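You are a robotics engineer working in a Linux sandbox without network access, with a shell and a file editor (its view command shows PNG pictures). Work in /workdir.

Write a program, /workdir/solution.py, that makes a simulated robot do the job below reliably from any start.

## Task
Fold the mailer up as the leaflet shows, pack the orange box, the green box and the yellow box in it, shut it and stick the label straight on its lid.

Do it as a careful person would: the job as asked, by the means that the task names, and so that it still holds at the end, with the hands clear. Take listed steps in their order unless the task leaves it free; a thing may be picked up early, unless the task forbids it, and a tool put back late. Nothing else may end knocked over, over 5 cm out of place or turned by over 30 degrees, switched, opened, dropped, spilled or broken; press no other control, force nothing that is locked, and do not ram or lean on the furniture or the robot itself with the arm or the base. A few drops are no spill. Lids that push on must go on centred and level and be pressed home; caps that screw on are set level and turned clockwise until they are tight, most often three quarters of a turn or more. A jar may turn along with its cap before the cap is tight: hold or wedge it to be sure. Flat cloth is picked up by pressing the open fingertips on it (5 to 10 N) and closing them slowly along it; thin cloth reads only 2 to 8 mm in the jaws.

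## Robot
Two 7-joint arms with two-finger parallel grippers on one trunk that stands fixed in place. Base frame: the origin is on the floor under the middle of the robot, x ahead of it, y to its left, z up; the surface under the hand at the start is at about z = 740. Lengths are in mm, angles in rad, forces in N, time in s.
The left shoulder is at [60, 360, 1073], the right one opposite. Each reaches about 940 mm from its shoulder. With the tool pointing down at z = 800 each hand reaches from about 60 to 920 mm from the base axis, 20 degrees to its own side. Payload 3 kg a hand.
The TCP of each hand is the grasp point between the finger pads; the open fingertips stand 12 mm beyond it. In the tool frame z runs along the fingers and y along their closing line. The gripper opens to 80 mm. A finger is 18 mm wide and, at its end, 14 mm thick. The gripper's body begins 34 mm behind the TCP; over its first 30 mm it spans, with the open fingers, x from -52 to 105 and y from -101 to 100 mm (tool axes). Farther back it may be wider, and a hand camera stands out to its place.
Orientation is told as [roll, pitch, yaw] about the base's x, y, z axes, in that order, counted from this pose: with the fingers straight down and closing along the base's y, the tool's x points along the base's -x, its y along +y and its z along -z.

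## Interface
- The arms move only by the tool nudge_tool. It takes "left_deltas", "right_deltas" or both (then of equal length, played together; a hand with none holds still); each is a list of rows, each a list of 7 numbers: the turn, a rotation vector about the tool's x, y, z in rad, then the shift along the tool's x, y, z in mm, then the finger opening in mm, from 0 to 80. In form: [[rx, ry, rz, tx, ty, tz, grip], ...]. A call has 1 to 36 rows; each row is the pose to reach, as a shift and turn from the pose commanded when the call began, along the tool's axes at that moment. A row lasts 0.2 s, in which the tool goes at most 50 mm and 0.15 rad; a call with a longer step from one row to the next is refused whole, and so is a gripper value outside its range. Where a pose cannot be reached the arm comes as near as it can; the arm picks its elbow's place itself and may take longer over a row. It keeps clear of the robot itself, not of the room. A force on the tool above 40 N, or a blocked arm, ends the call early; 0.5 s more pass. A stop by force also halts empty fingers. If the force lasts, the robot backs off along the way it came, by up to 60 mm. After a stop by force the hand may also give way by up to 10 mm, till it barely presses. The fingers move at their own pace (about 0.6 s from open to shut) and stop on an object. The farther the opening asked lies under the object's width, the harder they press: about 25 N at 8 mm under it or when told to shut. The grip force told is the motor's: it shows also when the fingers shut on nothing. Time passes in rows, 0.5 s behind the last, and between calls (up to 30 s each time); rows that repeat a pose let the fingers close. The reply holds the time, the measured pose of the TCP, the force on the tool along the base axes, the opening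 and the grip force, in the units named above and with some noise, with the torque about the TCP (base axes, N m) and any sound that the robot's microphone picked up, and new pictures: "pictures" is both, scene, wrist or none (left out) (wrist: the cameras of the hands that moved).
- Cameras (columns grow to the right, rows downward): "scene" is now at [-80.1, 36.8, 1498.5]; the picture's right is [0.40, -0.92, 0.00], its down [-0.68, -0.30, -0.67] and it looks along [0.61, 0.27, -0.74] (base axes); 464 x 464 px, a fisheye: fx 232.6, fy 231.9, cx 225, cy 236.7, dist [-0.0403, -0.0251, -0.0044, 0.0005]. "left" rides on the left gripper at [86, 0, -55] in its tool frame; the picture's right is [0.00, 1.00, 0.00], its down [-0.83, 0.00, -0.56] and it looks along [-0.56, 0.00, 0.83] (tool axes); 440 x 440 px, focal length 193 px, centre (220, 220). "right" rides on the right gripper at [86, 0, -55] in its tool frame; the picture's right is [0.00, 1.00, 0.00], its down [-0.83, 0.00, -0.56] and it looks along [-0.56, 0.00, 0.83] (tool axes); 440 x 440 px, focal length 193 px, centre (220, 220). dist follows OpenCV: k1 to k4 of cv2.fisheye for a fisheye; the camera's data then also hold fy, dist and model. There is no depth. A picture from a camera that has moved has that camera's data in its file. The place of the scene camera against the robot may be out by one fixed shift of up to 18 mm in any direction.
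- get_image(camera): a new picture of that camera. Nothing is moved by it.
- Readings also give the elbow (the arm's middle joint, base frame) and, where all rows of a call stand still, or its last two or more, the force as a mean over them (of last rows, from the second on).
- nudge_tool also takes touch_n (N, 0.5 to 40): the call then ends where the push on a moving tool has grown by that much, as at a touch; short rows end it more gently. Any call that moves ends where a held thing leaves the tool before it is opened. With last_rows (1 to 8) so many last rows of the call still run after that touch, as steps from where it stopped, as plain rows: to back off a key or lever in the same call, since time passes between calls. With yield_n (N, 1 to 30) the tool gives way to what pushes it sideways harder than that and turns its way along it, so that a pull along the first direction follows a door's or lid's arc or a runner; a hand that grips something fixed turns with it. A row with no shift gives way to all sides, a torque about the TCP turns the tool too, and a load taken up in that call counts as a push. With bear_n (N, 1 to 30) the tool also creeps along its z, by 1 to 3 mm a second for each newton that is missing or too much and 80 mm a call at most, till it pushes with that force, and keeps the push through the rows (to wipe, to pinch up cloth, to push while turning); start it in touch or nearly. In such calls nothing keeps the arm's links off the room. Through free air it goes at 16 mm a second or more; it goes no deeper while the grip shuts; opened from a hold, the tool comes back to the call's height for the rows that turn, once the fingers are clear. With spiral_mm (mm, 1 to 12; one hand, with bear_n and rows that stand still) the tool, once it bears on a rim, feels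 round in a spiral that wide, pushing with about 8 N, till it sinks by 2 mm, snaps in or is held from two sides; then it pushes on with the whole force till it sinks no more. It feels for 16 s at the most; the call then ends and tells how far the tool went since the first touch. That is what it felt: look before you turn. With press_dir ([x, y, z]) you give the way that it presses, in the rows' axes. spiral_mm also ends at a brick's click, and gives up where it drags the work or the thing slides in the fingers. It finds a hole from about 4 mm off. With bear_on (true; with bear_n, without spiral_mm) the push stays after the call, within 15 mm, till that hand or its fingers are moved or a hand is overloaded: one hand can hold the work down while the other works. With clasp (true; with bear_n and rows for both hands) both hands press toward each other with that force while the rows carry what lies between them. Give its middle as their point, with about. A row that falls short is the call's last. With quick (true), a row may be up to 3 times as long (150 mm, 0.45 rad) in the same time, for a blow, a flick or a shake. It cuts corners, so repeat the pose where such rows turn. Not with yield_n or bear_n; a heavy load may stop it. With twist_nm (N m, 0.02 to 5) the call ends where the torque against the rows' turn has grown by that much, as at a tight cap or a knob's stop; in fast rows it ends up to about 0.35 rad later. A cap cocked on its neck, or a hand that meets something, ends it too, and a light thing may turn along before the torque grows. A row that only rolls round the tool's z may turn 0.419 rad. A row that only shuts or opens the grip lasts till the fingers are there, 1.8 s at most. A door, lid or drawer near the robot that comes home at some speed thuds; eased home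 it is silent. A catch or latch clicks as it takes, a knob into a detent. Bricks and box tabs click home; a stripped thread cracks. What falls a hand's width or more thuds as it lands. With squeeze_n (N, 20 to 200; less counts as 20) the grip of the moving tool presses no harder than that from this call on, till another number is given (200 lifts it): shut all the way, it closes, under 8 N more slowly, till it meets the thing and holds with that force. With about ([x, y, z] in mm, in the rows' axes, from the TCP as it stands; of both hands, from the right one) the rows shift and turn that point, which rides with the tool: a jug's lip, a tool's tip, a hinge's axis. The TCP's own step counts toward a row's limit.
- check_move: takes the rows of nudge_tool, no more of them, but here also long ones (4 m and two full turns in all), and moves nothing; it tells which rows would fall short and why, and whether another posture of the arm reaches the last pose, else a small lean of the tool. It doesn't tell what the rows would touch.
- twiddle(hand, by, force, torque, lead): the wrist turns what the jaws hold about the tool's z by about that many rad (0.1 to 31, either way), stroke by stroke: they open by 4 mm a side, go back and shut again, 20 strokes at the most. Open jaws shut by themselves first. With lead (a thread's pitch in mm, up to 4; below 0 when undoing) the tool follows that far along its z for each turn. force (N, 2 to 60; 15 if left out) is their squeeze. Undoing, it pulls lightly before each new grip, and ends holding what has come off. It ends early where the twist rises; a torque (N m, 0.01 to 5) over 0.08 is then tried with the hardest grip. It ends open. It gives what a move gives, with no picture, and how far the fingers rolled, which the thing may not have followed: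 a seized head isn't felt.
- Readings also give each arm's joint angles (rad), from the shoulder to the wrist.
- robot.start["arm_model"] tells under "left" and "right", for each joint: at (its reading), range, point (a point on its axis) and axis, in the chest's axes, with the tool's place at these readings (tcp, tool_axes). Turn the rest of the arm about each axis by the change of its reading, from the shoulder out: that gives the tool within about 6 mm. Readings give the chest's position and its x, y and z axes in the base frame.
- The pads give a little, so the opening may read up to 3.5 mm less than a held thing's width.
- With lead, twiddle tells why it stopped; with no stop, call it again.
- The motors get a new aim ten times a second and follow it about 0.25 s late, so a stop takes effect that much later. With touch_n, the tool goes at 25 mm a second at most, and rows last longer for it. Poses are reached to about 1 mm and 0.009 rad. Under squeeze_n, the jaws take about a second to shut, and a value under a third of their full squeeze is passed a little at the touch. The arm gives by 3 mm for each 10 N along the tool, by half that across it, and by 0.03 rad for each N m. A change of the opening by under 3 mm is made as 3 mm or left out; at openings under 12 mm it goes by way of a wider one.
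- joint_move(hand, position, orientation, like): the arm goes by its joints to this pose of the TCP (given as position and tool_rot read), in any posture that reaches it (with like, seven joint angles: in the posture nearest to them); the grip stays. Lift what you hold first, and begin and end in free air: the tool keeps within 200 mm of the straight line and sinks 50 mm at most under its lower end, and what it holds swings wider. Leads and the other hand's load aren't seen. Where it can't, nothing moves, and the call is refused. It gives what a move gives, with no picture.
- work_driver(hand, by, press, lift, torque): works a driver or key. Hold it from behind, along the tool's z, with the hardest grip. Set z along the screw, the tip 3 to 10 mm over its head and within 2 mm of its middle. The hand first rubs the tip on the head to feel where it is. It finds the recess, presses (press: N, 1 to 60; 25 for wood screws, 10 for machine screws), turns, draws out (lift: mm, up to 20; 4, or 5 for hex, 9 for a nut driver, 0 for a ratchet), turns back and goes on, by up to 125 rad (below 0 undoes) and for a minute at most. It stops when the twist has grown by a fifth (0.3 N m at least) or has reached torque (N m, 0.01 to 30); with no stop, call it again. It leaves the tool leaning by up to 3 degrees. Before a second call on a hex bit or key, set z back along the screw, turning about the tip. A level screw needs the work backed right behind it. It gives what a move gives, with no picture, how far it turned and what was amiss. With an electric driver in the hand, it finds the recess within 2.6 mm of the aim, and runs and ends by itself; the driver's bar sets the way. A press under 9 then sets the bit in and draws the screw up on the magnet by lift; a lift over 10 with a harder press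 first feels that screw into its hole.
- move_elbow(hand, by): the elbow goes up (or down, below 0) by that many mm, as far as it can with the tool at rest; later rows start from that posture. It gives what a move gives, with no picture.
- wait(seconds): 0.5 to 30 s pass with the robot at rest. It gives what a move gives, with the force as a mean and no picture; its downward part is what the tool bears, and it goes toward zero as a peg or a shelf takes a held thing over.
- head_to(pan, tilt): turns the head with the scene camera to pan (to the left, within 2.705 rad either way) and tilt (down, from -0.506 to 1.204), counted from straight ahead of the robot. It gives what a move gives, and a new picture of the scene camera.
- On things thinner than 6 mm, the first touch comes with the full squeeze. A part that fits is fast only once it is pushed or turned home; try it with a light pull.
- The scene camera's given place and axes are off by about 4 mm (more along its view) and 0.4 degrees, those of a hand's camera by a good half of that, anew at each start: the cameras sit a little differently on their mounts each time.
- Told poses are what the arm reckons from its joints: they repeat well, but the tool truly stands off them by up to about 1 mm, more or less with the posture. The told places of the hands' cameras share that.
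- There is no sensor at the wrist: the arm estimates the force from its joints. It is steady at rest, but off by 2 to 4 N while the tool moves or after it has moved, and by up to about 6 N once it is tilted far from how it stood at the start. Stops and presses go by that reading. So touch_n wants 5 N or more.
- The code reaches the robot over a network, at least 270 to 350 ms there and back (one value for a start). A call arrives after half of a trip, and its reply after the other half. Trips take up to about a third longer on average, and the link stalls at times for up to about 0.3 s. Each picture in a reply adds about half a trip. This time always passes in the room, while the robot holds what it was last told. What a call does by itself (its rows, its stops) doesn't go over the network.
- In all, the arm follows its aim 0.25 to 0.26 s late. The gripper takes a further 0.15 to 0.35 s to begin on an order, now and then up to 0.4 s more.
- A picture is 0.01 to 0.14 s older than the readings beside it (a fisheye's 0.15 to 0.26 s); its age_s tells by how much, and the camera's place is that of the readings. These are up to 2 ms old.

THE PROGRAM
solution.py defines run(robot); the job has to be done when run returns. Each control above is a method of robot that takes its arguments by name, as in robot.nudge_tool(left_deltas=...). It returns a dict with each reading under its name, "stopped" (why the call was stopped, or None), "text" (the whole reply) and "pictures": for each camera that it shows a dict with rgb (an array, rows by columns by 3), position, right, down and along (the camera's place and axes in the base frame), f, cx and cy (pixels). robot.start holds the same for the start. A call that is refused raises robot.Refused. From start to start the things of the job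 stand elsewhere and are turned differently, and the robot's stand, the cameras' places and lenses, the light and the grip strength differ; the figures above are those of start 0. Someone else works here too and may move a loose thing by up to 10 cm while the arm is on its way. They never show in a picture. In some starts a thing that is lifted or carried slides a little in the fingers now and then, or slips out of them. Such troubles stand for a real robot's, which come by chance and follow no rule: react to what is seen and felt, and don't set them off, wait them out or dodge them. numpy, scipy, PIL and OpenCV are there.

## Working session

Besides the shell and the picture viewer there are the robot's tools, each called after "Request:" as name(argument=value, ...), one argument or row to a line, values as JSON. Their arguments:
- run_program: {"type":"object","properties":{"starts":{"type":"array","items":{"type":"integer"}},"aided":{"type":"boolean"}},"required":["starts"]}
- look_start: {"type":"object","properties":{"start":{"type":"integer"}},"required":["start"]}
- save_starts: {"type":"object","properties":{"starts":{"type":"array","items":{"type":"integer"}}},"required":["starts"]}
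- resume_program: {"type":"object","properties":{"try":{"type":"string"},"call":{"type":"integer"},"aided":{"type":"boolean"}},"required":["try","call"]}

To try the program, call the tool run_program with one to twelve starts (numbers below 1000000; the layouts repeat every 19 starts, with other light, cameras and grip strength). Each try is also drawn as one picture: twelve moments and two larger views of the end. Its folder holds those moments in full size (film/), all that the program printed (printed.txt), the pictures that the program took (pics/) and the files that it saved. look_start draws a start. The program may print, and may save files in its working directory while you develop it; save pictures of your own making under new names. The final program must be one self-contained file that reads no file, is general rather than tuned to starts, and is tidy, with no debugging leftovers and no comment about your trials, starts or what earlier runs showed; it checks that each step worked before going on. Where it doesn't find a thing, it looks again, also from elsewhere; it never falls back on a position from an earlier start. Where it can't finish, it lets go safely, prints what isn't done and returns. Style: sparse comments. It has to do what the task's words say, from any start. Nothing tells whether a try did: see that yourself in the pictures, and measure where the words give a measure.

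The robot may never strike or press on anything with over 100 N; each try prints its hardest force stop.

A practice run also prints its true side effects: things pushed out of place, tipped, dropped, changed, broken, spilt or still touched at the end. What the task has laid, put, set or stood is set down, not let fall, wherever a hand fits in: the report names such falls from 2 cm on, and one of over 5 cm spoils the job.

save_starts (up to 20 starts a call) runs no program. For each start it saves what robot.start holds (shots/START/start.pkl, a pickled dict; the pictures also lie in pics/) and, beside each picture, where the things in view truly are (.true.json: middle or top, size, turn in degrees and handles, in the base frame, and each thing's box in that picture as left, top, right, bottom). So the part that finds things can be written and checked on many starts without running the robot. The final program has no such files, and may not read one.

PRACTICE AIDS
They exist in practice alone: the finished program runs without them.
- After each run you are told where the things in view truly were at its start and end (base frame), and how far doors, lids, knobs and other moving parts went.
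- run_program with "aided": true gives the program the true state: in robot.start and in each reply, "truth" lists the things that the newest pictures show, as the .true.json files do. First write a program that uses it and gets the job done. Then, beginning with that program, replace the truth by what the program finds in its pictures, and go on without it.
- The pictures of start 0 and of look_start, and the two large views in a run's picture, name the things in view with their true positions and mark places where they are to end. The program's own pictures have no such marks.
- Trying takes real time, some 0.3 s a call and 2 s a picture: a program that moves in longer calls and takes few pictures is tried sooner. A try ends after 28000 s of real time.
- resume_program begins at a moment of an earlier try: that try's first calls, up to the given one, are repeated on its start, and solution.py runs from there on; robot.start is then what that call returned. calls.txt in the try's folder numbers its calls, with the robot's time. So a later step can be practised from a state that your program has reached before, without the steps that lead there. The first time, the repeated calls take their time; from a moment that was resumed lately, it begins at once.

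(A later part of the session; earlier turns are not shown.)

Request:
resume_program(
  try="085_start12",
  call=37,
  aided=true,
)

```text
start 12: the program ran to its end; ended at 160 s after 12 calls; force stops 0; side effects: sk box is still touched; picture: runs/090_start12/film.png
truly, at the start (base frame, mm): mailer middle [383.0, -130.0, 741.0], turned -106.0 degrees; orange box middle [579.0, -443.0, 756.0], turned 115.0 degrees; mailer inside top [387.0, -131.0, 743.0], turned -106.0 degrees; green box middle [501.0, -474.0, 756.0], turned 108.0 degrees; yellow box middle [423.0, -505.0, 756.0], turned 114.0 degrees; label middle [508.0, 277.0, 815.0], turned -85.0 degrees; mailer left back ear middle [510.0, -39.0, 741.0], turned to 0.0 degrees (shut 90.0, open 0.0); mailer left outer wall middle [421.0, 0.0, 741.0], turned to 0.0 degrees (shut 90.0, open 0.0); mailer back wall middle [477.0, -157.0, 741.0], turned to -0.0 degrees (shut 90.0, open 0.0); mailer left wall top middle [432.0, 38.0, 741.0], turned to 0.0 degrees (shut 90.0, open 0.0); mailer left lid wing middle [602.0, -75.0, 741.0], turned to 0.0 degrees (shut 90.0, open 0.0); mailer left inner wall middle [444.0, 76.0, 741.0], turned to 0.0 degrees (shut 90.0, open 0.0); mailer right inner wall middle [323.0, -335.0, 741.0], turned to 0.0 degrees (shut 90.0, open 0.0); mailer lid middle [570.0, -185.0, 741.0], turned to -0.0 degrees (shut 90.0, open 0.0); mailer right wall top middle [334.0, -297.0, 741.0], turned to 0.0 degrees (shut 90.0, open 0.0); mailer left front ear middle [325.0, 15.0, 741.0], turned to -0.0 degrees (shut 90.0, open 0.0)
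truly, at the end (base frame, mm): mailer middle [487.0, -116.0, 741.0], turned -90.0 degrees; orange box middle [579.0, -443.0, 756.0], turned 115.0 degrees; mailer inside top [491.0, -116.0, 743.0], turned -90.0 degrees; green box middle [501.0, -474.0, 756.0], turned 108.0 degrees; yellow box middle [423.0, -505.0, 756.0], turned 114.0 degrees; label middle [508.0, 277.0, 815.0], turned -85.0 degrees; mailer front wall middle [426.0, -116.0, 778.0], turned to 90.1 degrees (shut 90.0, open 0.0); mailer right lid wing middle [682.0, -223.0, 760.0], turned to 40.7 degrees (shut 90.0, open 0.0); mailer right back ear middle [585.0, -238.0, 742.0], turned to 0.0 degrees (shut 90.0, open 0.0); mailer left front ear middle [413.0, 3.0, 777.0], turned to -26.2 degrees (shut 90.0, open 0.0); mailer left outer wall middle [487.0, 19.0, 742.0], turned to 0.0 degrees (shut 90.0, open 0.0); mailer back wall middle [586.0, -116.0, 742.0], turned to 0.2 degrees (shut 90.0, open 0.0); mailer lid middle [682.0, -115.0, 742.0], turned to 0.0 degrees (shut 90.0, open 0.0); mailer right front ear middle [414.0, -236.0, 777.0], turned to -26.2 degrees (shut 90.0, open 0.0); mailer left wall top middle [487.0, 59.0, 742.0], turned to -0.0 degrees (shut 90.0, open 0.0); mailer right outer wall middle [488.0, -251.0, 741.0], turned to 0.0 degrees (shut 90.0, open 0.0)
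truly, parts that move: mailer left back ear turns from 90 (shut) to 0 (open) degrees: 0 at the start, 0 to 0.1 on the way, 0.1 at the end; mailer left outer wall turns from 90 (shut) to 0 (open) degrees: 0 at the start, 0 to 0 on the way, 0 at the end; mailer back wall turns from 90 (shut) to 0 (open) degrees: -0 at the start, -0 to 3.2 on the way, 0.2 at the end; mailer left wall top turns from 90 (shut) to 0 (open) degrees: 0 at the start, 0 to 0 on the way, -0 at the end; mailer left lid wing turns from 90 (shut) to 0 (open) degrees: 0 at the start, 0 to 0 on the way, 0 at the end; mailer left inner wall turns from 90 (shut) to 0 (open) degrees: 0 at the start, 0 to 0 on the way, -0 at the end; mailer right inner wall turns from 90 (shut) to 0 (open) degrees: 0 at the start, 0 to 0 on the way, -0 at the end; mailer lid turns from 90 (shut) to 0 (open) degrees: -0 at the start, -2.7 to -0 on the way, 0 at the end
```

```bash
cd /workdir && d=$(ls -d runs/* | tail -1); cut -c1-160 $d/log.txt | tail -16; ls $d/pics | tail -8
```

```text
42 t=149 trial:1512  lF=-4,7,21 r[6] e=-0.2,-0.7,0.2 w=0.0 
        T (487.0,-116.0,0.0) tilt 0 rW=55.2
43 t=151 trial:1513  lF=-4,7,20 r[1] e=-0.3,-0.4,0.5 w=0.0 
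        T (487.0,-116.0,0.0) tilt 0 B=3.2 lid=-2.7 rW=61.6
44 t=152 trial:1513  lF=-5,7,21 r[1] e=-0.1,-0.4,0.7 w=0.0 
        T (487.0,-116.0,0.0) tilt 0 rW=68.3
45 t=153 trial:1513  lF=-4,8,21 r[1] e=-0.4,0.1,0.6 w=0.0 
        T (487.0,-116.0,0.0) tilt 0 rW=72.4
46 t=155 trial:1513  lF=-4,7,21 r[1] e=-0.1,-0.4,0.5 w=0.0 
        T (487.0,-116.0,0.0) tilt 0 rW=74.7
47 t=156 trial:1513  lF=-3,7,19 r[1] e=-0.5,-0.3,-0.2 w=0.0 
        T (487.0,-116.0,0.0) tilt 0 rW=76.4
48 t=158 trial:1513  lF=-4,7,20 r[1] e=-0.6,-0.5,0.3 w=0.0 
        T (487.0,-116.0,0.0) tilt 0 rW=70.4
49 t=159 trial:1513  lF=-4,7,20 r[1] e=-1.0,-0.1,-0.5 w=0.0 
        T (487.0,-116.0,0.0) tilt 0 rW=40.7
066_right.json
066_right.png
066_scene.json
066_scene.png
067_right.json
067_right.png
067_scene.json
067_scene.png
```

```bash
cd /workdir && wc -l src/*.py && cat src/e_job.py
```

```text
  115 src/a_geom.py
  200 src/b_pics.py
  133 src/c_find.py
  131 src/d_arms.py
  809 src/e_job.py
 1388 total


# ---- The job ----

def flipped(room):
    return [(x0, x1, -y1, -y0, lowest) for x0, x1, y0, y1, lowest in room]


# What a step needs free round the mailer: rectangles (x0, x1, y0, y1) and how low it reaches in them.
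FLAPS = [(-63, 63, -249, 249, 0), (-135, 135, -152, 152, 0)]
BLANK = FLAPS + [(135, 250, -151, 151, 0), (250, 322, -85, 85, 0)]
HOLDING = [(-12, 12, 245, 312, 14), (-100, 105, 175, 245, 30)]
CLASPING = [(187, 228, 150, 185, 0), (105, 310, 125, 238, 30)]
LIFTING = [(95, 300, -212, -100, 14), (172, 222, -295, -100, 3), (50, 310, -345, -90, 30), (170, 235, -390, -345, 30)]
SWEEPING = [(-160, 140, 125, 210, 6), (-140, 72, 210, 292, 6), (-220, 155, 160, 315, 30), (-140, 80, 315, 342, 30)]
ROLLING = [(-22, 22, 245, 280, 0), (-100, 105, 225, 298, 30), (-15, 15, 298, 380, 30)]
PINNING = [(-65, 65, 0, 102, 0), (-145, 65, 100, 225, 30), (-75, -10, 225, 298, 30)]
ROOM = {'front': BLANK,
        'wing': BLANK + CLASPING + flipped(CLASPING),
        'back': BLANK + HOLDING + LIFTING,
        'right ears': FLAPS + HOLDING + flipped(SWEEPING),
        'left ears': FLAPS + flipped(HOLDING) + SWEEPING,
        'left wall': FLAPS[:1] + flipped(HOLDING) + ROLLING,
        'right wall': [(-63, 63, -249, 225, 0)] + flipped(ROLLING),
        'pack': [(-100, 160, -170, 105, 0)],
        'lid': PINNING + flipped(PINNING)}
SKIM = 1.0
PEELING = patch(-195, -35, -112, 20, -70)
# Each box: its place in the mailer, the hand's sideways tilt there, and the grip's distance from its middle and slant.
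SLOTS = {'orange': ((-17, -41, 39.5), 16, 25, 10), 'green': ((-14, 43, 37), -16, 18, 10), 'yellow': ((-12, 1, 43.5), 0, 16, 22)}


def clearance(room, pose, obstacles, offsets=np.zeros((1, 3))):
    """The least gap between rectangles round a pose and the obstacles as high as they, for each shift of the pose."""
    points = local(obstacles - offsets[:, None], dict(pose, z=TABLE))
    least = np.full(len(offsets), 1000.0)
    for x0, x1, y0, y1, lowest in room:
        dx = np.maximum(x0 - points[..., 0], points[..., 0] - x1)
        dy = np.maximum(y0 - points[..., 1], points[..., 1] - y1)
        gaps = np.where((dx > 0) & (dy > 0), np.hypot(dx, dy), np.maximum(dx, dy))
        least = np.minimum(least, np.where(points[..., 2] > lowest - 3, gaps, 1000).min(1))
    return least


def distance(a, b):
    """How far two poses lie apart, a degree counting as 2 mm; half turns do not count."""
    return np.hypot(a['x'] - b['x'], a['y'] - b['y']) + 2 * abs((a['yaw'] - b['yaw'] + 90) % 180 - 90)


def slide(start, goal):
    """Poses at small steps from one to another."""
    count = int(max(np.hypot(goal['x'] - start['x'], goal['y'] - start['y']) / 8, abs(goal['yaw'] - start['yaw']) / 2)) + 1
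    return [{key: start[key] + (goal[key] - start[key]) * (i + 1) / count for key in goal} for i in range(count)]


def at_rim(side, x, crease, length, angle, bite):
    """The fingertip at the rim of a flap that has risen by an angle about a crease at that y."""
    axes = hand(90 * side, 90 * side, np.interp(angle, [8, 50], [0, 20]))
    radius = length - bite
    y, z = crease + radius * cos(angle) + 1.5 * sin(angle), 1.5 + radius * sin(angle) - 1.5 * cos(angle)
    return at(axes, (x, side * y, z), 0, (-9, 0, 12))


def on_wall(side, x, outer, fold, radius):
    """A point on the outside of an inner wall, for an angle of the outer wall and of the fold between them."""
    inner = outer + fold
    y = 98.5 + 73 * cos(outer) + 6.8 * cos(outer + fold / 4) + radius * cos(inner) + 1.5 * sin(inner)
    z = 1.5 + 73 * sin(outer) + 6.8 * sin(outer + fold / 4) + radius * sin(inner) - 1.5 * cos(inner)
    return np.array([x, side * y, z])


def behind_lid(angle, out=0):
    """The right fingertips on the lid's outside, just beyond the back wall, which has risen by an angle."""
    stations = [18, 30, 45, 60, 105, 125, 150]
    lean = np.interp(angle, stations, [-80, -78, -75, -72, -70, -62, -58])
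    tilt = np.interp(angle, stations, [60, 65, 70, 72, 72, 62, 55])
    radius = np.interp(angle, stations, [118, 108, 100, 95, 95, 88, 85])
    axes, normal = hand(lean + 180, lean, tilt), np.array([sin(angle), 0, -cos(angle)])
    point = np.array([61.5 + radius * cos(angle), -76 - out, 1.5 + radius * sin(angle)]) + 1.5 * normal
    return against(axes, point, 0, normal, 3)


def at_box(name, up, grip):
    """The jaws across one end of a box, in its frame."""
    _, _, back, slant = SLOTS[name]
    return at(hand(180, 180, slant), (-back, 0, 7 + up), grip)


def knee(lid):
    """The crease of the tuck flap for an angle of the lid."""
    return np.array([62.2 - 119.5 * sin(lid), 0, 74.5 + 119.5 * cos(lid)])


def nip(point, grip=0, tilt=45, lift=0):
    """One corner of the pads at a point, the hand reaching along x; lift shifts it toward the upper jaw."""
    across = np.array([cos(tilt), 0, sin(tilt)])
    return at(turn(across, 40) @ hand(90, 180, tilt), point + lift * across, grip, (-9, 0, 12))


class Job:
    def __init__(self, robot):
        self.robot, self.arms = robot, Arms(robot)
        self.cameras = {name: Camera(name, picture) for name, picture in robot.start['pictures'].items()}
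        self.mailer = dict(dict.fromkeys(list(PANELS)[1:], 0.0), x=500.0, y=0.0, z=TABLE, yaw=0.0)
        self.table = self.board = self.label = None
        self.views = []
        self.boxes = {}

    # -- Moving --

    def both(self, paths, frame=None, **options):
        paths = {side: [placed(waypoint, frame or self.mailer) for waypoint in path] for side, path in paths.items()}
        return self.arms.move(paths, **options)

    def go(self, side, *path, **options):
        return self.both({side: path}, **options)

    def fly(self, paths, **options):
        """A move that ends in free air."""
        reply = self.both(paths, **options)
        self.arms.settle(paths)
        return reply

    def here(self, side, frame=None):
        point, axes, grip = self.arms.aim[side]
        frame = frame or self.mailer
        return local(point, frame), turn(UP, -frame['yaw']) @ axes, grip

    def lifted(self, side, height, frame=None):
        waypoint = self.here(side, frame)
        return shifted(waypoint, max(0, height - waypoint[0][2]) * UP)

    def aside(self, side):
        return [tcp(hand(90 * side, 90 * side, 12), (20, 370 * side, 280), 80)]

    def press(self, side, axes, point, grip, depth, start):
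        """Comes down on a point from a waypoint above it and pushes with about 2.5 N for each mm of depth."""
        self.fly({side: [start, against(axes, point + 25 * UP, grip), against(axes, point + 4 * UP, grip)]})
        self.go(side, against(axes, point - 0.7 * depth * UP, grip), step=1.6)
        more = np.clip((26 - self.arms.reply[HANDS[side] + '_ft_force'][2]) / 3, 0, 0.3 * depth)
        self.go(side, against(axes, point - (0.7 * depth + more) * UP, grip), step=1.6)

    def hold_flap(self, side):
        axes = hand(90 * side, 90 * side, 20)
        self.press(side, axes, np.array([0, 190 * side, 3]), 80, 10, tcp(axes, (0, 230 * side, 150), 80))

    def hold_wall(self):
        axes = hand(180, 90, 40)
        self.press(1, axes, np.array([-10, 110.5, 67]), 0, 10, against(axes, (-10, 180, 150)))

    def pin(self, side):
        """Holds the mailer down with a hand that lies low, out of the lid's way."""
        axes = hand(-90 * side, 90 * side, 75)
        self.press(side, axes, np.array([-43, 95.5 * side, 76.5]), 0, 9, against(axes, (-43, 170 * side, 150)))

    def let_go(self, side):
        """Takes a holding hand up and outward."""
        waypoint = self.here(side)
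        self.fly({side: [shifted(waypoint, (0, 3 * side, 70)), shifted(waypoint, (0, 80 * side, 130))]})

    def skim(self, waypoints):
        """Lowers fingertips till they all but touch the table."""
        self.fly({side: [shifted(waypoint, 12 * UP), shifted(waypoint, 4 * UP)] for side, waypoint in waypoints.items()})
        self.both({side: [waypoint] for side, waypoint in waypoints.items()}, step=1)
        if any(self.arms.pose(side)[0][2] - self.arms.aim[side][0][2] > 1.7 for side in waypoints):
            raise Trouble('a finger came down on something')

    def withdraw(self):
        """Lets go of whatever the hands touch and draws them out along their fingers."""
        for side in HANDS:
            self.arms.settle()
            point, axes, grip = self.here(side)
            if self.arms.width(side) > grip + 1.5:
                grip = min(80, self.arms.width(side) + 14)
            out = point - 90 * axes[:, 2] + 8 * UP
            if point[2] < 255:
                try:
                    self.go(side, *[(point, axes, grip)] * 3, (out, axes, grip), step=10)
                except Trouble:
                    continue

    # -- Looking --

    def seen(self, reply):
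        return [View(self.cameras[name], picture, reply.get(name + '_width')) for name, picture in reply['pictures'].items()]

    def peek(self, paths, pictures='wrist', **options):
        return self.seen(self.fly({side: [*path, path[-1]] for side, path in paths.items()}, pictures=pictures, **options))

    def overview(self, camera=90, tilt=12, x=20, y=204, z=264):
        frame = dict(self.mailer, yaw=0.0)
        paths = {side: [self.lifted(side, 200, frame), tcp(hand(camera * side, 90 * side, tilt), (x, y * side, z), 80)]
                 for side in HANDS}
        self.views = self.peek(paths, 'both', frame=frame)
        for side in HANDS:
            if abs(self.arms.joints(side)[2]) > 0.8:
                self.fly({side: self.aside(side)})
                self.arms.unwind(side)
        return self.views

    def look(self, expected=()):
        """Finds the mailer again, and the angles of the creases that were to move."""
        guess, moved = {**self.mailer, **dict(expected)}, list(expected)
        for viewpoint in ({}, dict(x=-50, y=250, z=330), dict(x=70, y=250, z=330)):
            views = self.overview(**viewpoint)
            found = find_mailer(views, guess, moved) or find_mailer(views, guess, moved, (250, 350))
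            if found:
                self.mailer = found
                return
            moved = list(PANELS)[1:]
        raise Trouble('the mailer cannot be made out')

    def survey(self):
        """Finds everything; the flat blank, seen from three sides, also shows how the cameras sit."""
        self.robot.head_to(pan=0.0, tilt=0.9)
        self.look()
        views = self.views + self.overview(180, 0, 30, 180, 230) + self.overview(-125, 0, 60, 200, 240)
        self.mailer = fit(views, 'warm', mailer_bodies, self.mailer, dict(x=20, y=20, yaw=5), (6, 4, 3, 2, 2, 1.5), True)
        for viewpoint in (dict(x=-40, y=330, z=330), dict(x=120, y=330, z=330), None):
            self.table = self.table or find_table(views, self.mailer)
            if self.table:
                self.board = self.board or find_board(views, self.table)
                self.label = self.label or find_feeder(views, self.table)
            if self.board and self.label:
                self.boxes = {name: None for name in BOXES}
                return
            if viewpoint:
                views = views + self.overview(180, 0, **viewpoint)
        raise Trouble('the table edge, the board or the label cannot be found')

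    # -- Room to work --

    def obstacles(self):
        things = [place(ring(65, 140, 8), self.board), place(ring(60, 59, 0) + (26, 0, 0), self.label),
                  place(ring(57, 38), self.label)]
        if self.boxes:
            things.append(place(ring(42, 108, 24), self.board))
        things += [place(ring(55, 55, 16), box) for box in self.boxes.values() if box and box['z'] < TABLE + 4]
        return np.vstack(things)

    def gaps(self, room, pose, offsets=np.zeros((1, 3))):
        """How much room a step has at a pose; being too near the robot or the table's edge counts as a lack of it."""
        obstacles = np.vstack([self.obstacles(), place(PEELING, self.label)]) if room == 'lid' else self.obstacles()
        centres = offsets + (pose['x'], pose['y'], 0)
        gaps = np.minimum(clearance(ROOM[room], pose, obstacles, offsets), local(centres, self.table)[:, 0] - 60)
        return gaps if room == 'front' else np.minimum(gaps, (centres[:, 0] - 385) / 4)

    def route(self, goal):
        """The poses on the freest of three ways to a goal, and the least gap along it."""
        start, obstacles = self.mailer, self.obstacles()
        bodies = [local(body, start).T for body in mailer_bodies(start)]
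        outline = [(x.min(), x.max(), y.min(), y.max(), z.min()) for x, y, z in bodies]
        best = None, -np.inf
        for via in (goal, dict(goal, y=start['y']), dict(goal, x=start['x'])):
            poses = slide(start, via) + slide(via, goal)
            gap = min(clearance(outline, pose, obstacles)[0] for pose in poses[1::2])
            if min(gap, 10) > best[1] + 1:
                best = poses, min(gap, 10)
        return best

    def best_place(self, rooms, depths):
        """A pose square to the table that is free for the first of the rooms, and for as many more as can be."""
        offsets = block(depths, np.arange(-240, 251, 5), [0]) @ turn(UP, self.table['yaw']).T
        gaps = np.array([self.gaps(room, self.table, offsets) for room in rooms])
        centres = offsets + (self.table['x'], self.table['y'], 0)
        worth = 20 * np.minimum(gaps[0], 14) + 10 * np.cumprod(gaps >= 10, 0).sum(0) + 0.2 * np.minimum(gaps[0], 30)
        worth -= 0.02 * abs(centres[:, 1]) + 0.02 * abs(centres[:, 0] - 490)
        worth -= 0.02 * abs(centres[:, 1] - self.mailer['y'])
        for _ in range(8):
            best = worth.argmax()
            goal = dict(self.table, x=centres[best, 0], y=centres[best, 1])
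            if self.route(goal)[1] > -5:
                return goal, gaps[0, best]
            worth[np.linalg.norm(centres - centres[best], axis=1) < 50] = -np.inf
        raise Trouble('the mailer is hemmed in')

    def make_room(self, rooms):
        """Drags the mailer by its front wall if the next step would come too near the other things."""
        for _ in range(3):
            goal, gap = self.best_place(rooms, np.arange(75, 256, 10))
            if self.gaps(rooms[0], self.mailer)[0] > min(8, gap - 3) and abs(self.mailer['yaw'] - goal['yaw']) < 8:
                return
            self.drag(goal)
            self.look()

    def drag(self, goal):
        # Near the body the arm on the mailer's own side cannot bend enough.
        side = -1 if max(goal['y'], self.mailer['y']) > 150 else 1

        def jaws(z, grip, front=90):
            return tcp(hand(90 * side), (-61.5 - 58 * cos(front), 35 * side, z), grip)

        front, ahead = min(self.mailer['front'], 90), max(0, side * (self.mailer['y'] - goal['y']))
        self.fly({side: [jaws(250, 36, front), jaws(100, 36, front)], -side: [shifted(*self.aside(-side), (0, -side * ahead, 0))]})
< truncated lines 302-542 >
...    # While the back wall leans in, the corner of its ear keeps the wall's top up.
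            self.let_go(-1)
            self.fly({-1: [behind_lid(68, 130), behind_lid(68)]})
            self.go(-1, behind_lid(80), behind_lid(91), step=5)
        for tilt in (18, 18, 20, 16, 22, 19, 15, 18):
            if not self.arms.clicked:
                self.go(side, *[palm(73, tilt, 14)] * 3, *[palm(64.5, tilt, 14)] * 2, step=1.6)
        self.fly({side: [palm(76, 10, 30), palm(76, 10, 30), palm(82, 0, 30), palm(140, 0, 30)]}, step=10, swing=0.06)
        if side > 0:
            self.fly({-1: [behind_lid(91, 130)]})
        if not self.arms.clicked:
            raise Trouble('the tabs did not click')

    # -- Packing --

    def choose_grip(self, name):
        """The box's frame turned so that the hand comes from the end with most room, and the opening to use."""
        box, (_, _, back, _), width = self.boxes[name], SLOTS[name], BOXES[name][1]
        others = [place(ring(*np.divide(BOXES[other], 2), 16, 4), pose) for other, pose in self.boxes.items() if pose and other != name]
        obstacles = np.vstack([*others, surface(mailer_bodies(self.mailer)), place(ring(80, 60), self.label)])
        choices = []
        for yaw in ((box['yaw'] + 40) % 180 - 40 + flip for flip in (0, -180, 180)):
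            for spare in (16, 8):
                half = (width + spare) / 2
                room = [(-back - 14, -back + 10, -half - 17, half + 17, 5), (-back - 60, -back + 35, -104, 104, 45),
                        (-back - 135, -back, -18, 18, 30)]
                gap = clearance(room, dict(box, yaw=yaw), obstacles)[0]
                if -110 < yaw < 155:
                    choices.append((min(gap, 4) + spare / 10 - abs(yaw - 50) / 200, dict(box, yaw=yaw), 2 * half))
        worth, frame, opening = max(choices, key=lambda choice: choice[0])
        if worth < -3:
            raise Trouble(f'there is no room to take the {name} box')
        return frame, opening

    def box_view(self, waypoint, frame):
        view, = self.peek({-1: [waypoint]}, frame=frame, step=30)
        view.clear *= 1 - cv2.dilate(view.cover(mailer_bodies(self.mailer)), np.ones((7, 7)))
        return view

    def find_boxes(self, name):
        """Looks for the boxes that are left, on the board and then round the mailer, until the named one is seen."""
        board = dict(self.board, yaw=(self.board['yaw'] + 40) % 180 - 40)
        spots = [(board, 0, 0), (board, 0, 90), (board, 0, -90), (board, -70, 0)]
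        for frame, x, y in spots + [(self.mailer, x, y) for x, y in ((0, -230), (120, -260), (-70, -200))]:
            view = self.box_view(tcp(hand(), (x - 10, y, 220), 80), frame)
            below = dict(frame, **dict(zip('xy', place((x, y, 0), frame))))
            self.boxes = {other: find_box(view, other, below, self.board, (170, 245)) for other in self.boxes}
            if self.boxes[name]:
                return
        raise Trouble(f'the {name} box cannot be found')

    def pick(self, name):
        """Takes a box, looking at it until it has stayed put; returns the frame that it was taken in."""
        self.go(1, *self.aside(1))
        self.find_boxes(name)
        for height in (80, 40, 40, 40, 40, 40):
            frame, opening = self.choose_grip(name)
            self.boxes[name] = find_box(self.box_view(at_box(name, height, opening), frame), name, frame, self.board)
            if not self.boxes[name]:
                raise Trouble(f'the {name} box is not where it was')
            if height < 80 and distance(frame, self.boxes[name]) < 6:
                break
        frame, opening = self.choose_grip(name)
        self.go(-1, at_box(name, 20, opening), at_box(name, 0, opening), *[at_box(name, 0, 0)] * 4, frame=frame, step=5)
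        if abs(self.arms.width(-1) - BOXES[name][1] + 2) > 5:
            raise Trouble(f'the {name} box is not in the jaws')
        self.boxes[name] = None
        return frame

    def pack(self, name):
        (x, y, z), tilt, _, _ = SLOTS[name]
        axes, opening = hand(180, 90, tilt), BOXES[name][1] + 7

        def way(grip):
            return [tcp(hand(), (-25, -170, 125), grip), tcp(axes, (x, 0.7 * y, 120), grip), tcp(axes, (x, 0.8 * y, z + 25), grip)]

        frame = self.pick(name)
        try:
            self.go(-1, at_box(name, 100, 0), frame=frame, step=25, carrying=True)
            self.go(-1, *way(0), step=30, carrying=True)
            self.go(-1, tcp(axes, (x, y, z)), step=4, carrying=True)
        except Trouble:
            if self.arms.width(-1) > 20:
                self.go(-1, self.lifted(-1, 125))
                self.go(-1, *[at_box(name, up, 0) for up in (100, 15, 10, 6, 2)], frame=frame, step=30)
            raise
        self.fly({-1: [tcp(axes, (x, y, z), opening)] * 4 + way(opening)[::-1]}, step=30)

    # -- Shutting --

    def fold_tuck(self):
        """Pinches the tuck flap from the side and rolls it forward."""
        def jaws(angle, y=-72, grip=0):
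            point = knee(0) + 52 * np.array([-sin(angle), 0, cos(angle)]) + (0, y, 0)
            return tcp(turn((0, 1, 0), -angle) @ hand(90, -90, 90), point, grip)

        self.pin(1)
        self.fly({-1: [jaws(0, -230, 70), jaws(0, -130, 70)]})
        self.go(-1, jaws(0, -72, 70), *[jaws(0)] * 4, step=20)
        self.go(-1, *map(jaws, [*range(5, 101, 5), 100, 100, 100, *range(95, 59, -5)]))
        self.fly({-1: [jaws(58, -72, 30)] * 3 + [jaws(58, -220, 30)]}, step=25)
        self.let_go(1)

    def fold_wing(self, side):
        """Brings a wing round with one finger and squeezes it against the lid."""
        def jaws(x, y, grip=60):
            return at(hand(-90 * side, 90 * side, 80), (x + grip / 2, side * y, 145), grip)

        def round_to(angle):
            radius = np.interp(angle, [0, 90, 150], [48, 46, 42])
            x = 66 - radius * sin(angle) + 1.5 * cos(angle) + np.interp(angle, [80, 100], [14, 0])
            return jaws(x, 87.5 + radius * cos(angle) + 1.5 * sin(angle), 60 if angle < 115 else 68 - x)

        self.pin(-side)
        self.fly({side: [jaws(106, 220), jaws(106, 135)]}, step=30)
        self.go(side, *map(round_to, range(0, 111, 10)))
        self.go(side, *map(round_to, range(115, 156, 5)), step=4)
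        self.arms.wait(4)
        self.fly({side: [*map(round_to, range(145, 114, -10)), jaws(24, 85), jaws(24, 130), jaws(24, 220)]}, step=15)
        self.let_go(-side)

    def shut_lid(self):
        """Straddles the crease of the tuck flap, carries the lid down with the flap bent in, and presses it home."""
        def jaws(x, z, grip):
            return at(hand(90), (x + grip / 2, 0, z), grip)

        def hug(lid, tuck, radius):
            angle = lid + tuck
            x, _, z = knee(lid) + [1.5 * cos(angle) - radius * sin(angle), 0, 1.5 * sin(angle) + radius * cos(angle)]
            rear = 62.2 + (1.5 - (z - 74.5) * sin(lid)) / cos(lid)
            return jaws(x, z, min(80, rear - x))

        def on_lid(lid, radius):
            return jaws(-17.8 - radius * sin(lid) + 1.5 * cos(lid), 74.5 + radius * cos(lid) + 1.5 * sin(lid), 80)

        self.go(1, tcp(hand(90), (20, 230, 300), 60))
        self.pin(-1)
        self.fly({1: [jaws(34, 290, 60), jaws(34, 255, 60)]})
        self.go(1, jaws(34, 230, 60), jaws(31, 213, 60), jaws(27, 195, 60), jaws(22, 180, 60), hug(0, 112, 48), step=5)
        self.go(1, *[hug(lid, 112, np.interp(lid, [20, 40, 61], [48, 44, 36])) for lid in range(3, 58, 3)])
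        self.go(1, *[hug(lid, np.interp(lid, [62, 70], [112, 106]), np.interp(lid, [58, 70], [37, 27])) for lid in range(58, 71, 2)])
        self.go(1, on_lid(68, 50), on_lid(66, 72), on_lid(67, 95), on_lid(80, 97), step=4)
        self.go(1, on_lid(88, 100), on_lid(92, 100), on_lid(92, 100), step=2)
        self.fly({1: [on_lid(70, 100), jaws(-100, 200, 80)]}, step=15)
        self.let_go(-1)

    # -- The label --

    def peel_label(self):
        self.go(-1, *self.aside(-1))
        for x, z in ((45, 110), (45, 70), (30, 90), (60, 90), (45, 70)):
            views = self.peek({1: [tcp(hand(), (x, 0, z), 80)]}, frame=self.label)
            before, found = self.label, find_label(views, self.label)
            self.label = found or find_feeder(views + self.overview(), self.table) or before
            if found and z < 100 and distance(before, found) < 3:
                break
        else:
            raise Trouble('the label cannot be made out')
        end, inward = np.array([-41.0, 0, 0]), np.array([sin(45), 0, -cos(45)])
        self.fly({1: [nip(end - 60 * inward + 80 * UP, 40), nip(end - 40 * inward, 40)]}, frame=self.label)
        self.go(1, nip(end, 40), *[nip(end + up * UP, grip) for grip, up in ((30, 0), (20, 0), (10, 1), (0, 3), (0, 4), (0, 4), (0, 4))],
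                frame=self.label, step=8)
        self.go(1, nip(end + (39, 0, 104)), frame=self.label, step=5, carrying=True)

    def stick_label(self):
        """Sets the hanging label's far edge on the lid, lays it down, and pins it while the jaws let go."""
        def corner(x, z, grip=0, tilt=45):
            return nip(np.array([x - 1, 0, z]), grip, tilt, grip / 2)

        def arc(angle):
            return corner(58.7 - 98 * cos(angle), 75 + 98 * sin(angle), 0, np.interp(angle, [10, 53], [52, 45]))

        presser = hand(-40, -40, 40)
        self.fly({1: [corner(0, 180)]}, step=12, carrying=True)
        self.go(1, corner(0, 170), corner(0, 154), step=3, carrying=True)
        self.go(1, *map(arc, range(51, 14, -3)))
        self.go(1, corner(-36.5, 92, 0, 52), step=2)
        self.go(-1, tcp(hand(-60, -60, 40), (60, -230, 200)))
        self.press(-1, presser, np.array([35, -10, 76.5]), 0, 2.5, against(presser, (100, -100, 150)))
        self.go(1, *[corner(-36.5, 92, grip, 52) for grip in (4, 8, 12, 12, 12)])
        self.go(1, corner(-45, 92, 12, 52), corner(-75, 86, 12, 52), step=2)
        self.fly({1: [corner(-110, 110, 12, 52), corner(-110, 200, 12, 52), *self.aside(1)]}, step=25)
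        self.fly({-1: [against(presser, (35, -10, 95)), at(hand(), (35, 0, 95))]}, step=20)
        # The lid's free end gives way by a few mm.
        for x, y, _ in block((42, 14, -14, -42), (-20, 20), [0]):
            self.go(-1, *[at(hand(), (x, y, z + 0.045 * x)) for z in (82, 77, 74.5, 72.5, 70.5, 70.5, 82)])

    def check_label(self):
        self.look()
        middle = dict(self.mailer, z=TABLE + 76.5)
        label = find_label([view for view in self.views if view.camera.name != 'scene'], middle)
        if not label or distance(label, middle) > 20:
            raise Trouble('the label is not seen straight on the lid')

    # -- The order of work --

    def attempt(self, step, rooms, angles=(), done=None):
        """Does a step and looks at what came of it, up to four times.

        angles gives, for each crease that moves, the angle it should come to rest at and by how much it may miss.
        """
        angles = dict(angles)
        for _ in range(4):
            trouble = None
            try:
                if rooms:
                    self.make_room(rooms)
                step()
            except Trouble as error:
                trouble = error
                self.withdraw()
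            self.look({crease: float(angle) for crease, (angle, _) in angles.items()})
            folded = all(abs(self.mailer[crease] - angle) <= slack for crease, (angle, slack) in angles.items())
            if done() if done else folded and not trouble:
                return
        raise trouble or Trouble('it does not look as it should')

    def squared(self):
        depth = local((self.mailer['x'], self.mailer['y'], 0), self.table)[0]
        return 88 < depth < 110 and abs(self.mailer['yaw'] - self.table['yaw']) < 3

    def steps(self):
        rooms = list(ROOM)

        def step(action, room, angles=(), done=None):
            return lambda: self.attempt(action, rooms[rooms.index(room):] if room else [], angles, done)

        def ears(wall, angle):
            return {(wall + ' ear', side): (angle, 90) for side in HANDS}

        def inward(side):
            return {('front ear', side): (85, 25), ('back ear', side): (85, 25), 'front': (80, 20), 'back': (64, 25)}

        def double(side):
            return {('outer', side): (90, 6), ('top', side): (80, 40), ('inner', side): (100, 40),
                    ('front ear', side): (90, 25), ('back ear', side): (90, 25), 'front': (89, 8), 'back': (89, 8)}

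        def pack(name):
            self.attempt(lambda: self.pack(name), rooms[rooms.index('pack'):], (), lambda: packed(self.views, name, self.mailer))
            del self.boxes[name]

        return [
            ('find the things', self.survey),
            ('lay the blank square', step(lambda: self.square_up(rooms), None, (), self.squared)),
            ('raise the front wall', step(self.raise_front, None, {'front': (86, 8), **ears('front', -26)})),
            ('raise a wing', step(self.raise_wing, 'wing', {('wing', -1): (30, 13), ('wing', 1): (0, 15)})),
            ('raise the back wall', step(self.raise_back, 'back', {'back': (82, 7), 'lid': (0, 20), ('wing', -1): (33, 30),
                                                                  **ears('back', -4)})),
            ('fold in the right ears', step(lambda: self.fold_ears(-1), 'right ears', inward(-1))),
            ('fold in the left ears', step(lambda: self.fold_ears(1), 'left ears', inward(1))),
            ('stand the walls upright', step(self.stand_walls, 'left ears', {'front': (90, 6), 'back': (88, 5), ('wing', 1): (0, 20)})),
            ('fold and lock the left wall', step(lambda: self.fold_wall(1), 'left wall', double(1))),
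            ('flatten the right wing', step(self.flatten_wing, 'right wall', {('wing', -1): (-4, 14)})),
            ('fold and lock the right wall', step(lambda: self.fold_wall(-1), 'right wall', double(-1))),
            *[(f'pack the {name} box', lambda name=name: pack(name)) for name in BOXES],
            ('fold the tuck flap', step(self.fold_tuck, 'lid', {'tuck': (51, 14), 'lid': (0, 15)})),
            ('fold the right wing', step(lambda: self.fold_wing(-1), 'lid', {('wing', -1): (90, 15), 'lid': (0, 15)})),
            ('fold the left wing', step(lambda: self.fold_wing(1), 'lid', {('wing', 1): (90, 15), 'lid': (0, 15)})),
            ('shut the lid', step(self.shut_lid, 'lid', {'lid': (90, 4), 'back': (90, 5), 'tuck': (89, 20)})),
            ('peel the label', self.peel_label),
            ('stick the label on', self.stick_label),
            ('check the label', self.check_label)]


def run(robot):
    job = Job(robot)
    steps = job.steps()
    for i, (_, step) in enumerate(steps):
        try:
            step()
        except Trouble as trouble:
            job.withdraw()
            print(f'Stopped: {trouble}. Not done: ' + ', '.join(name for name, _ in steps[i:]) + '.')
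            return
    print('The mailer is folded, packed, shut and labelled.')
```

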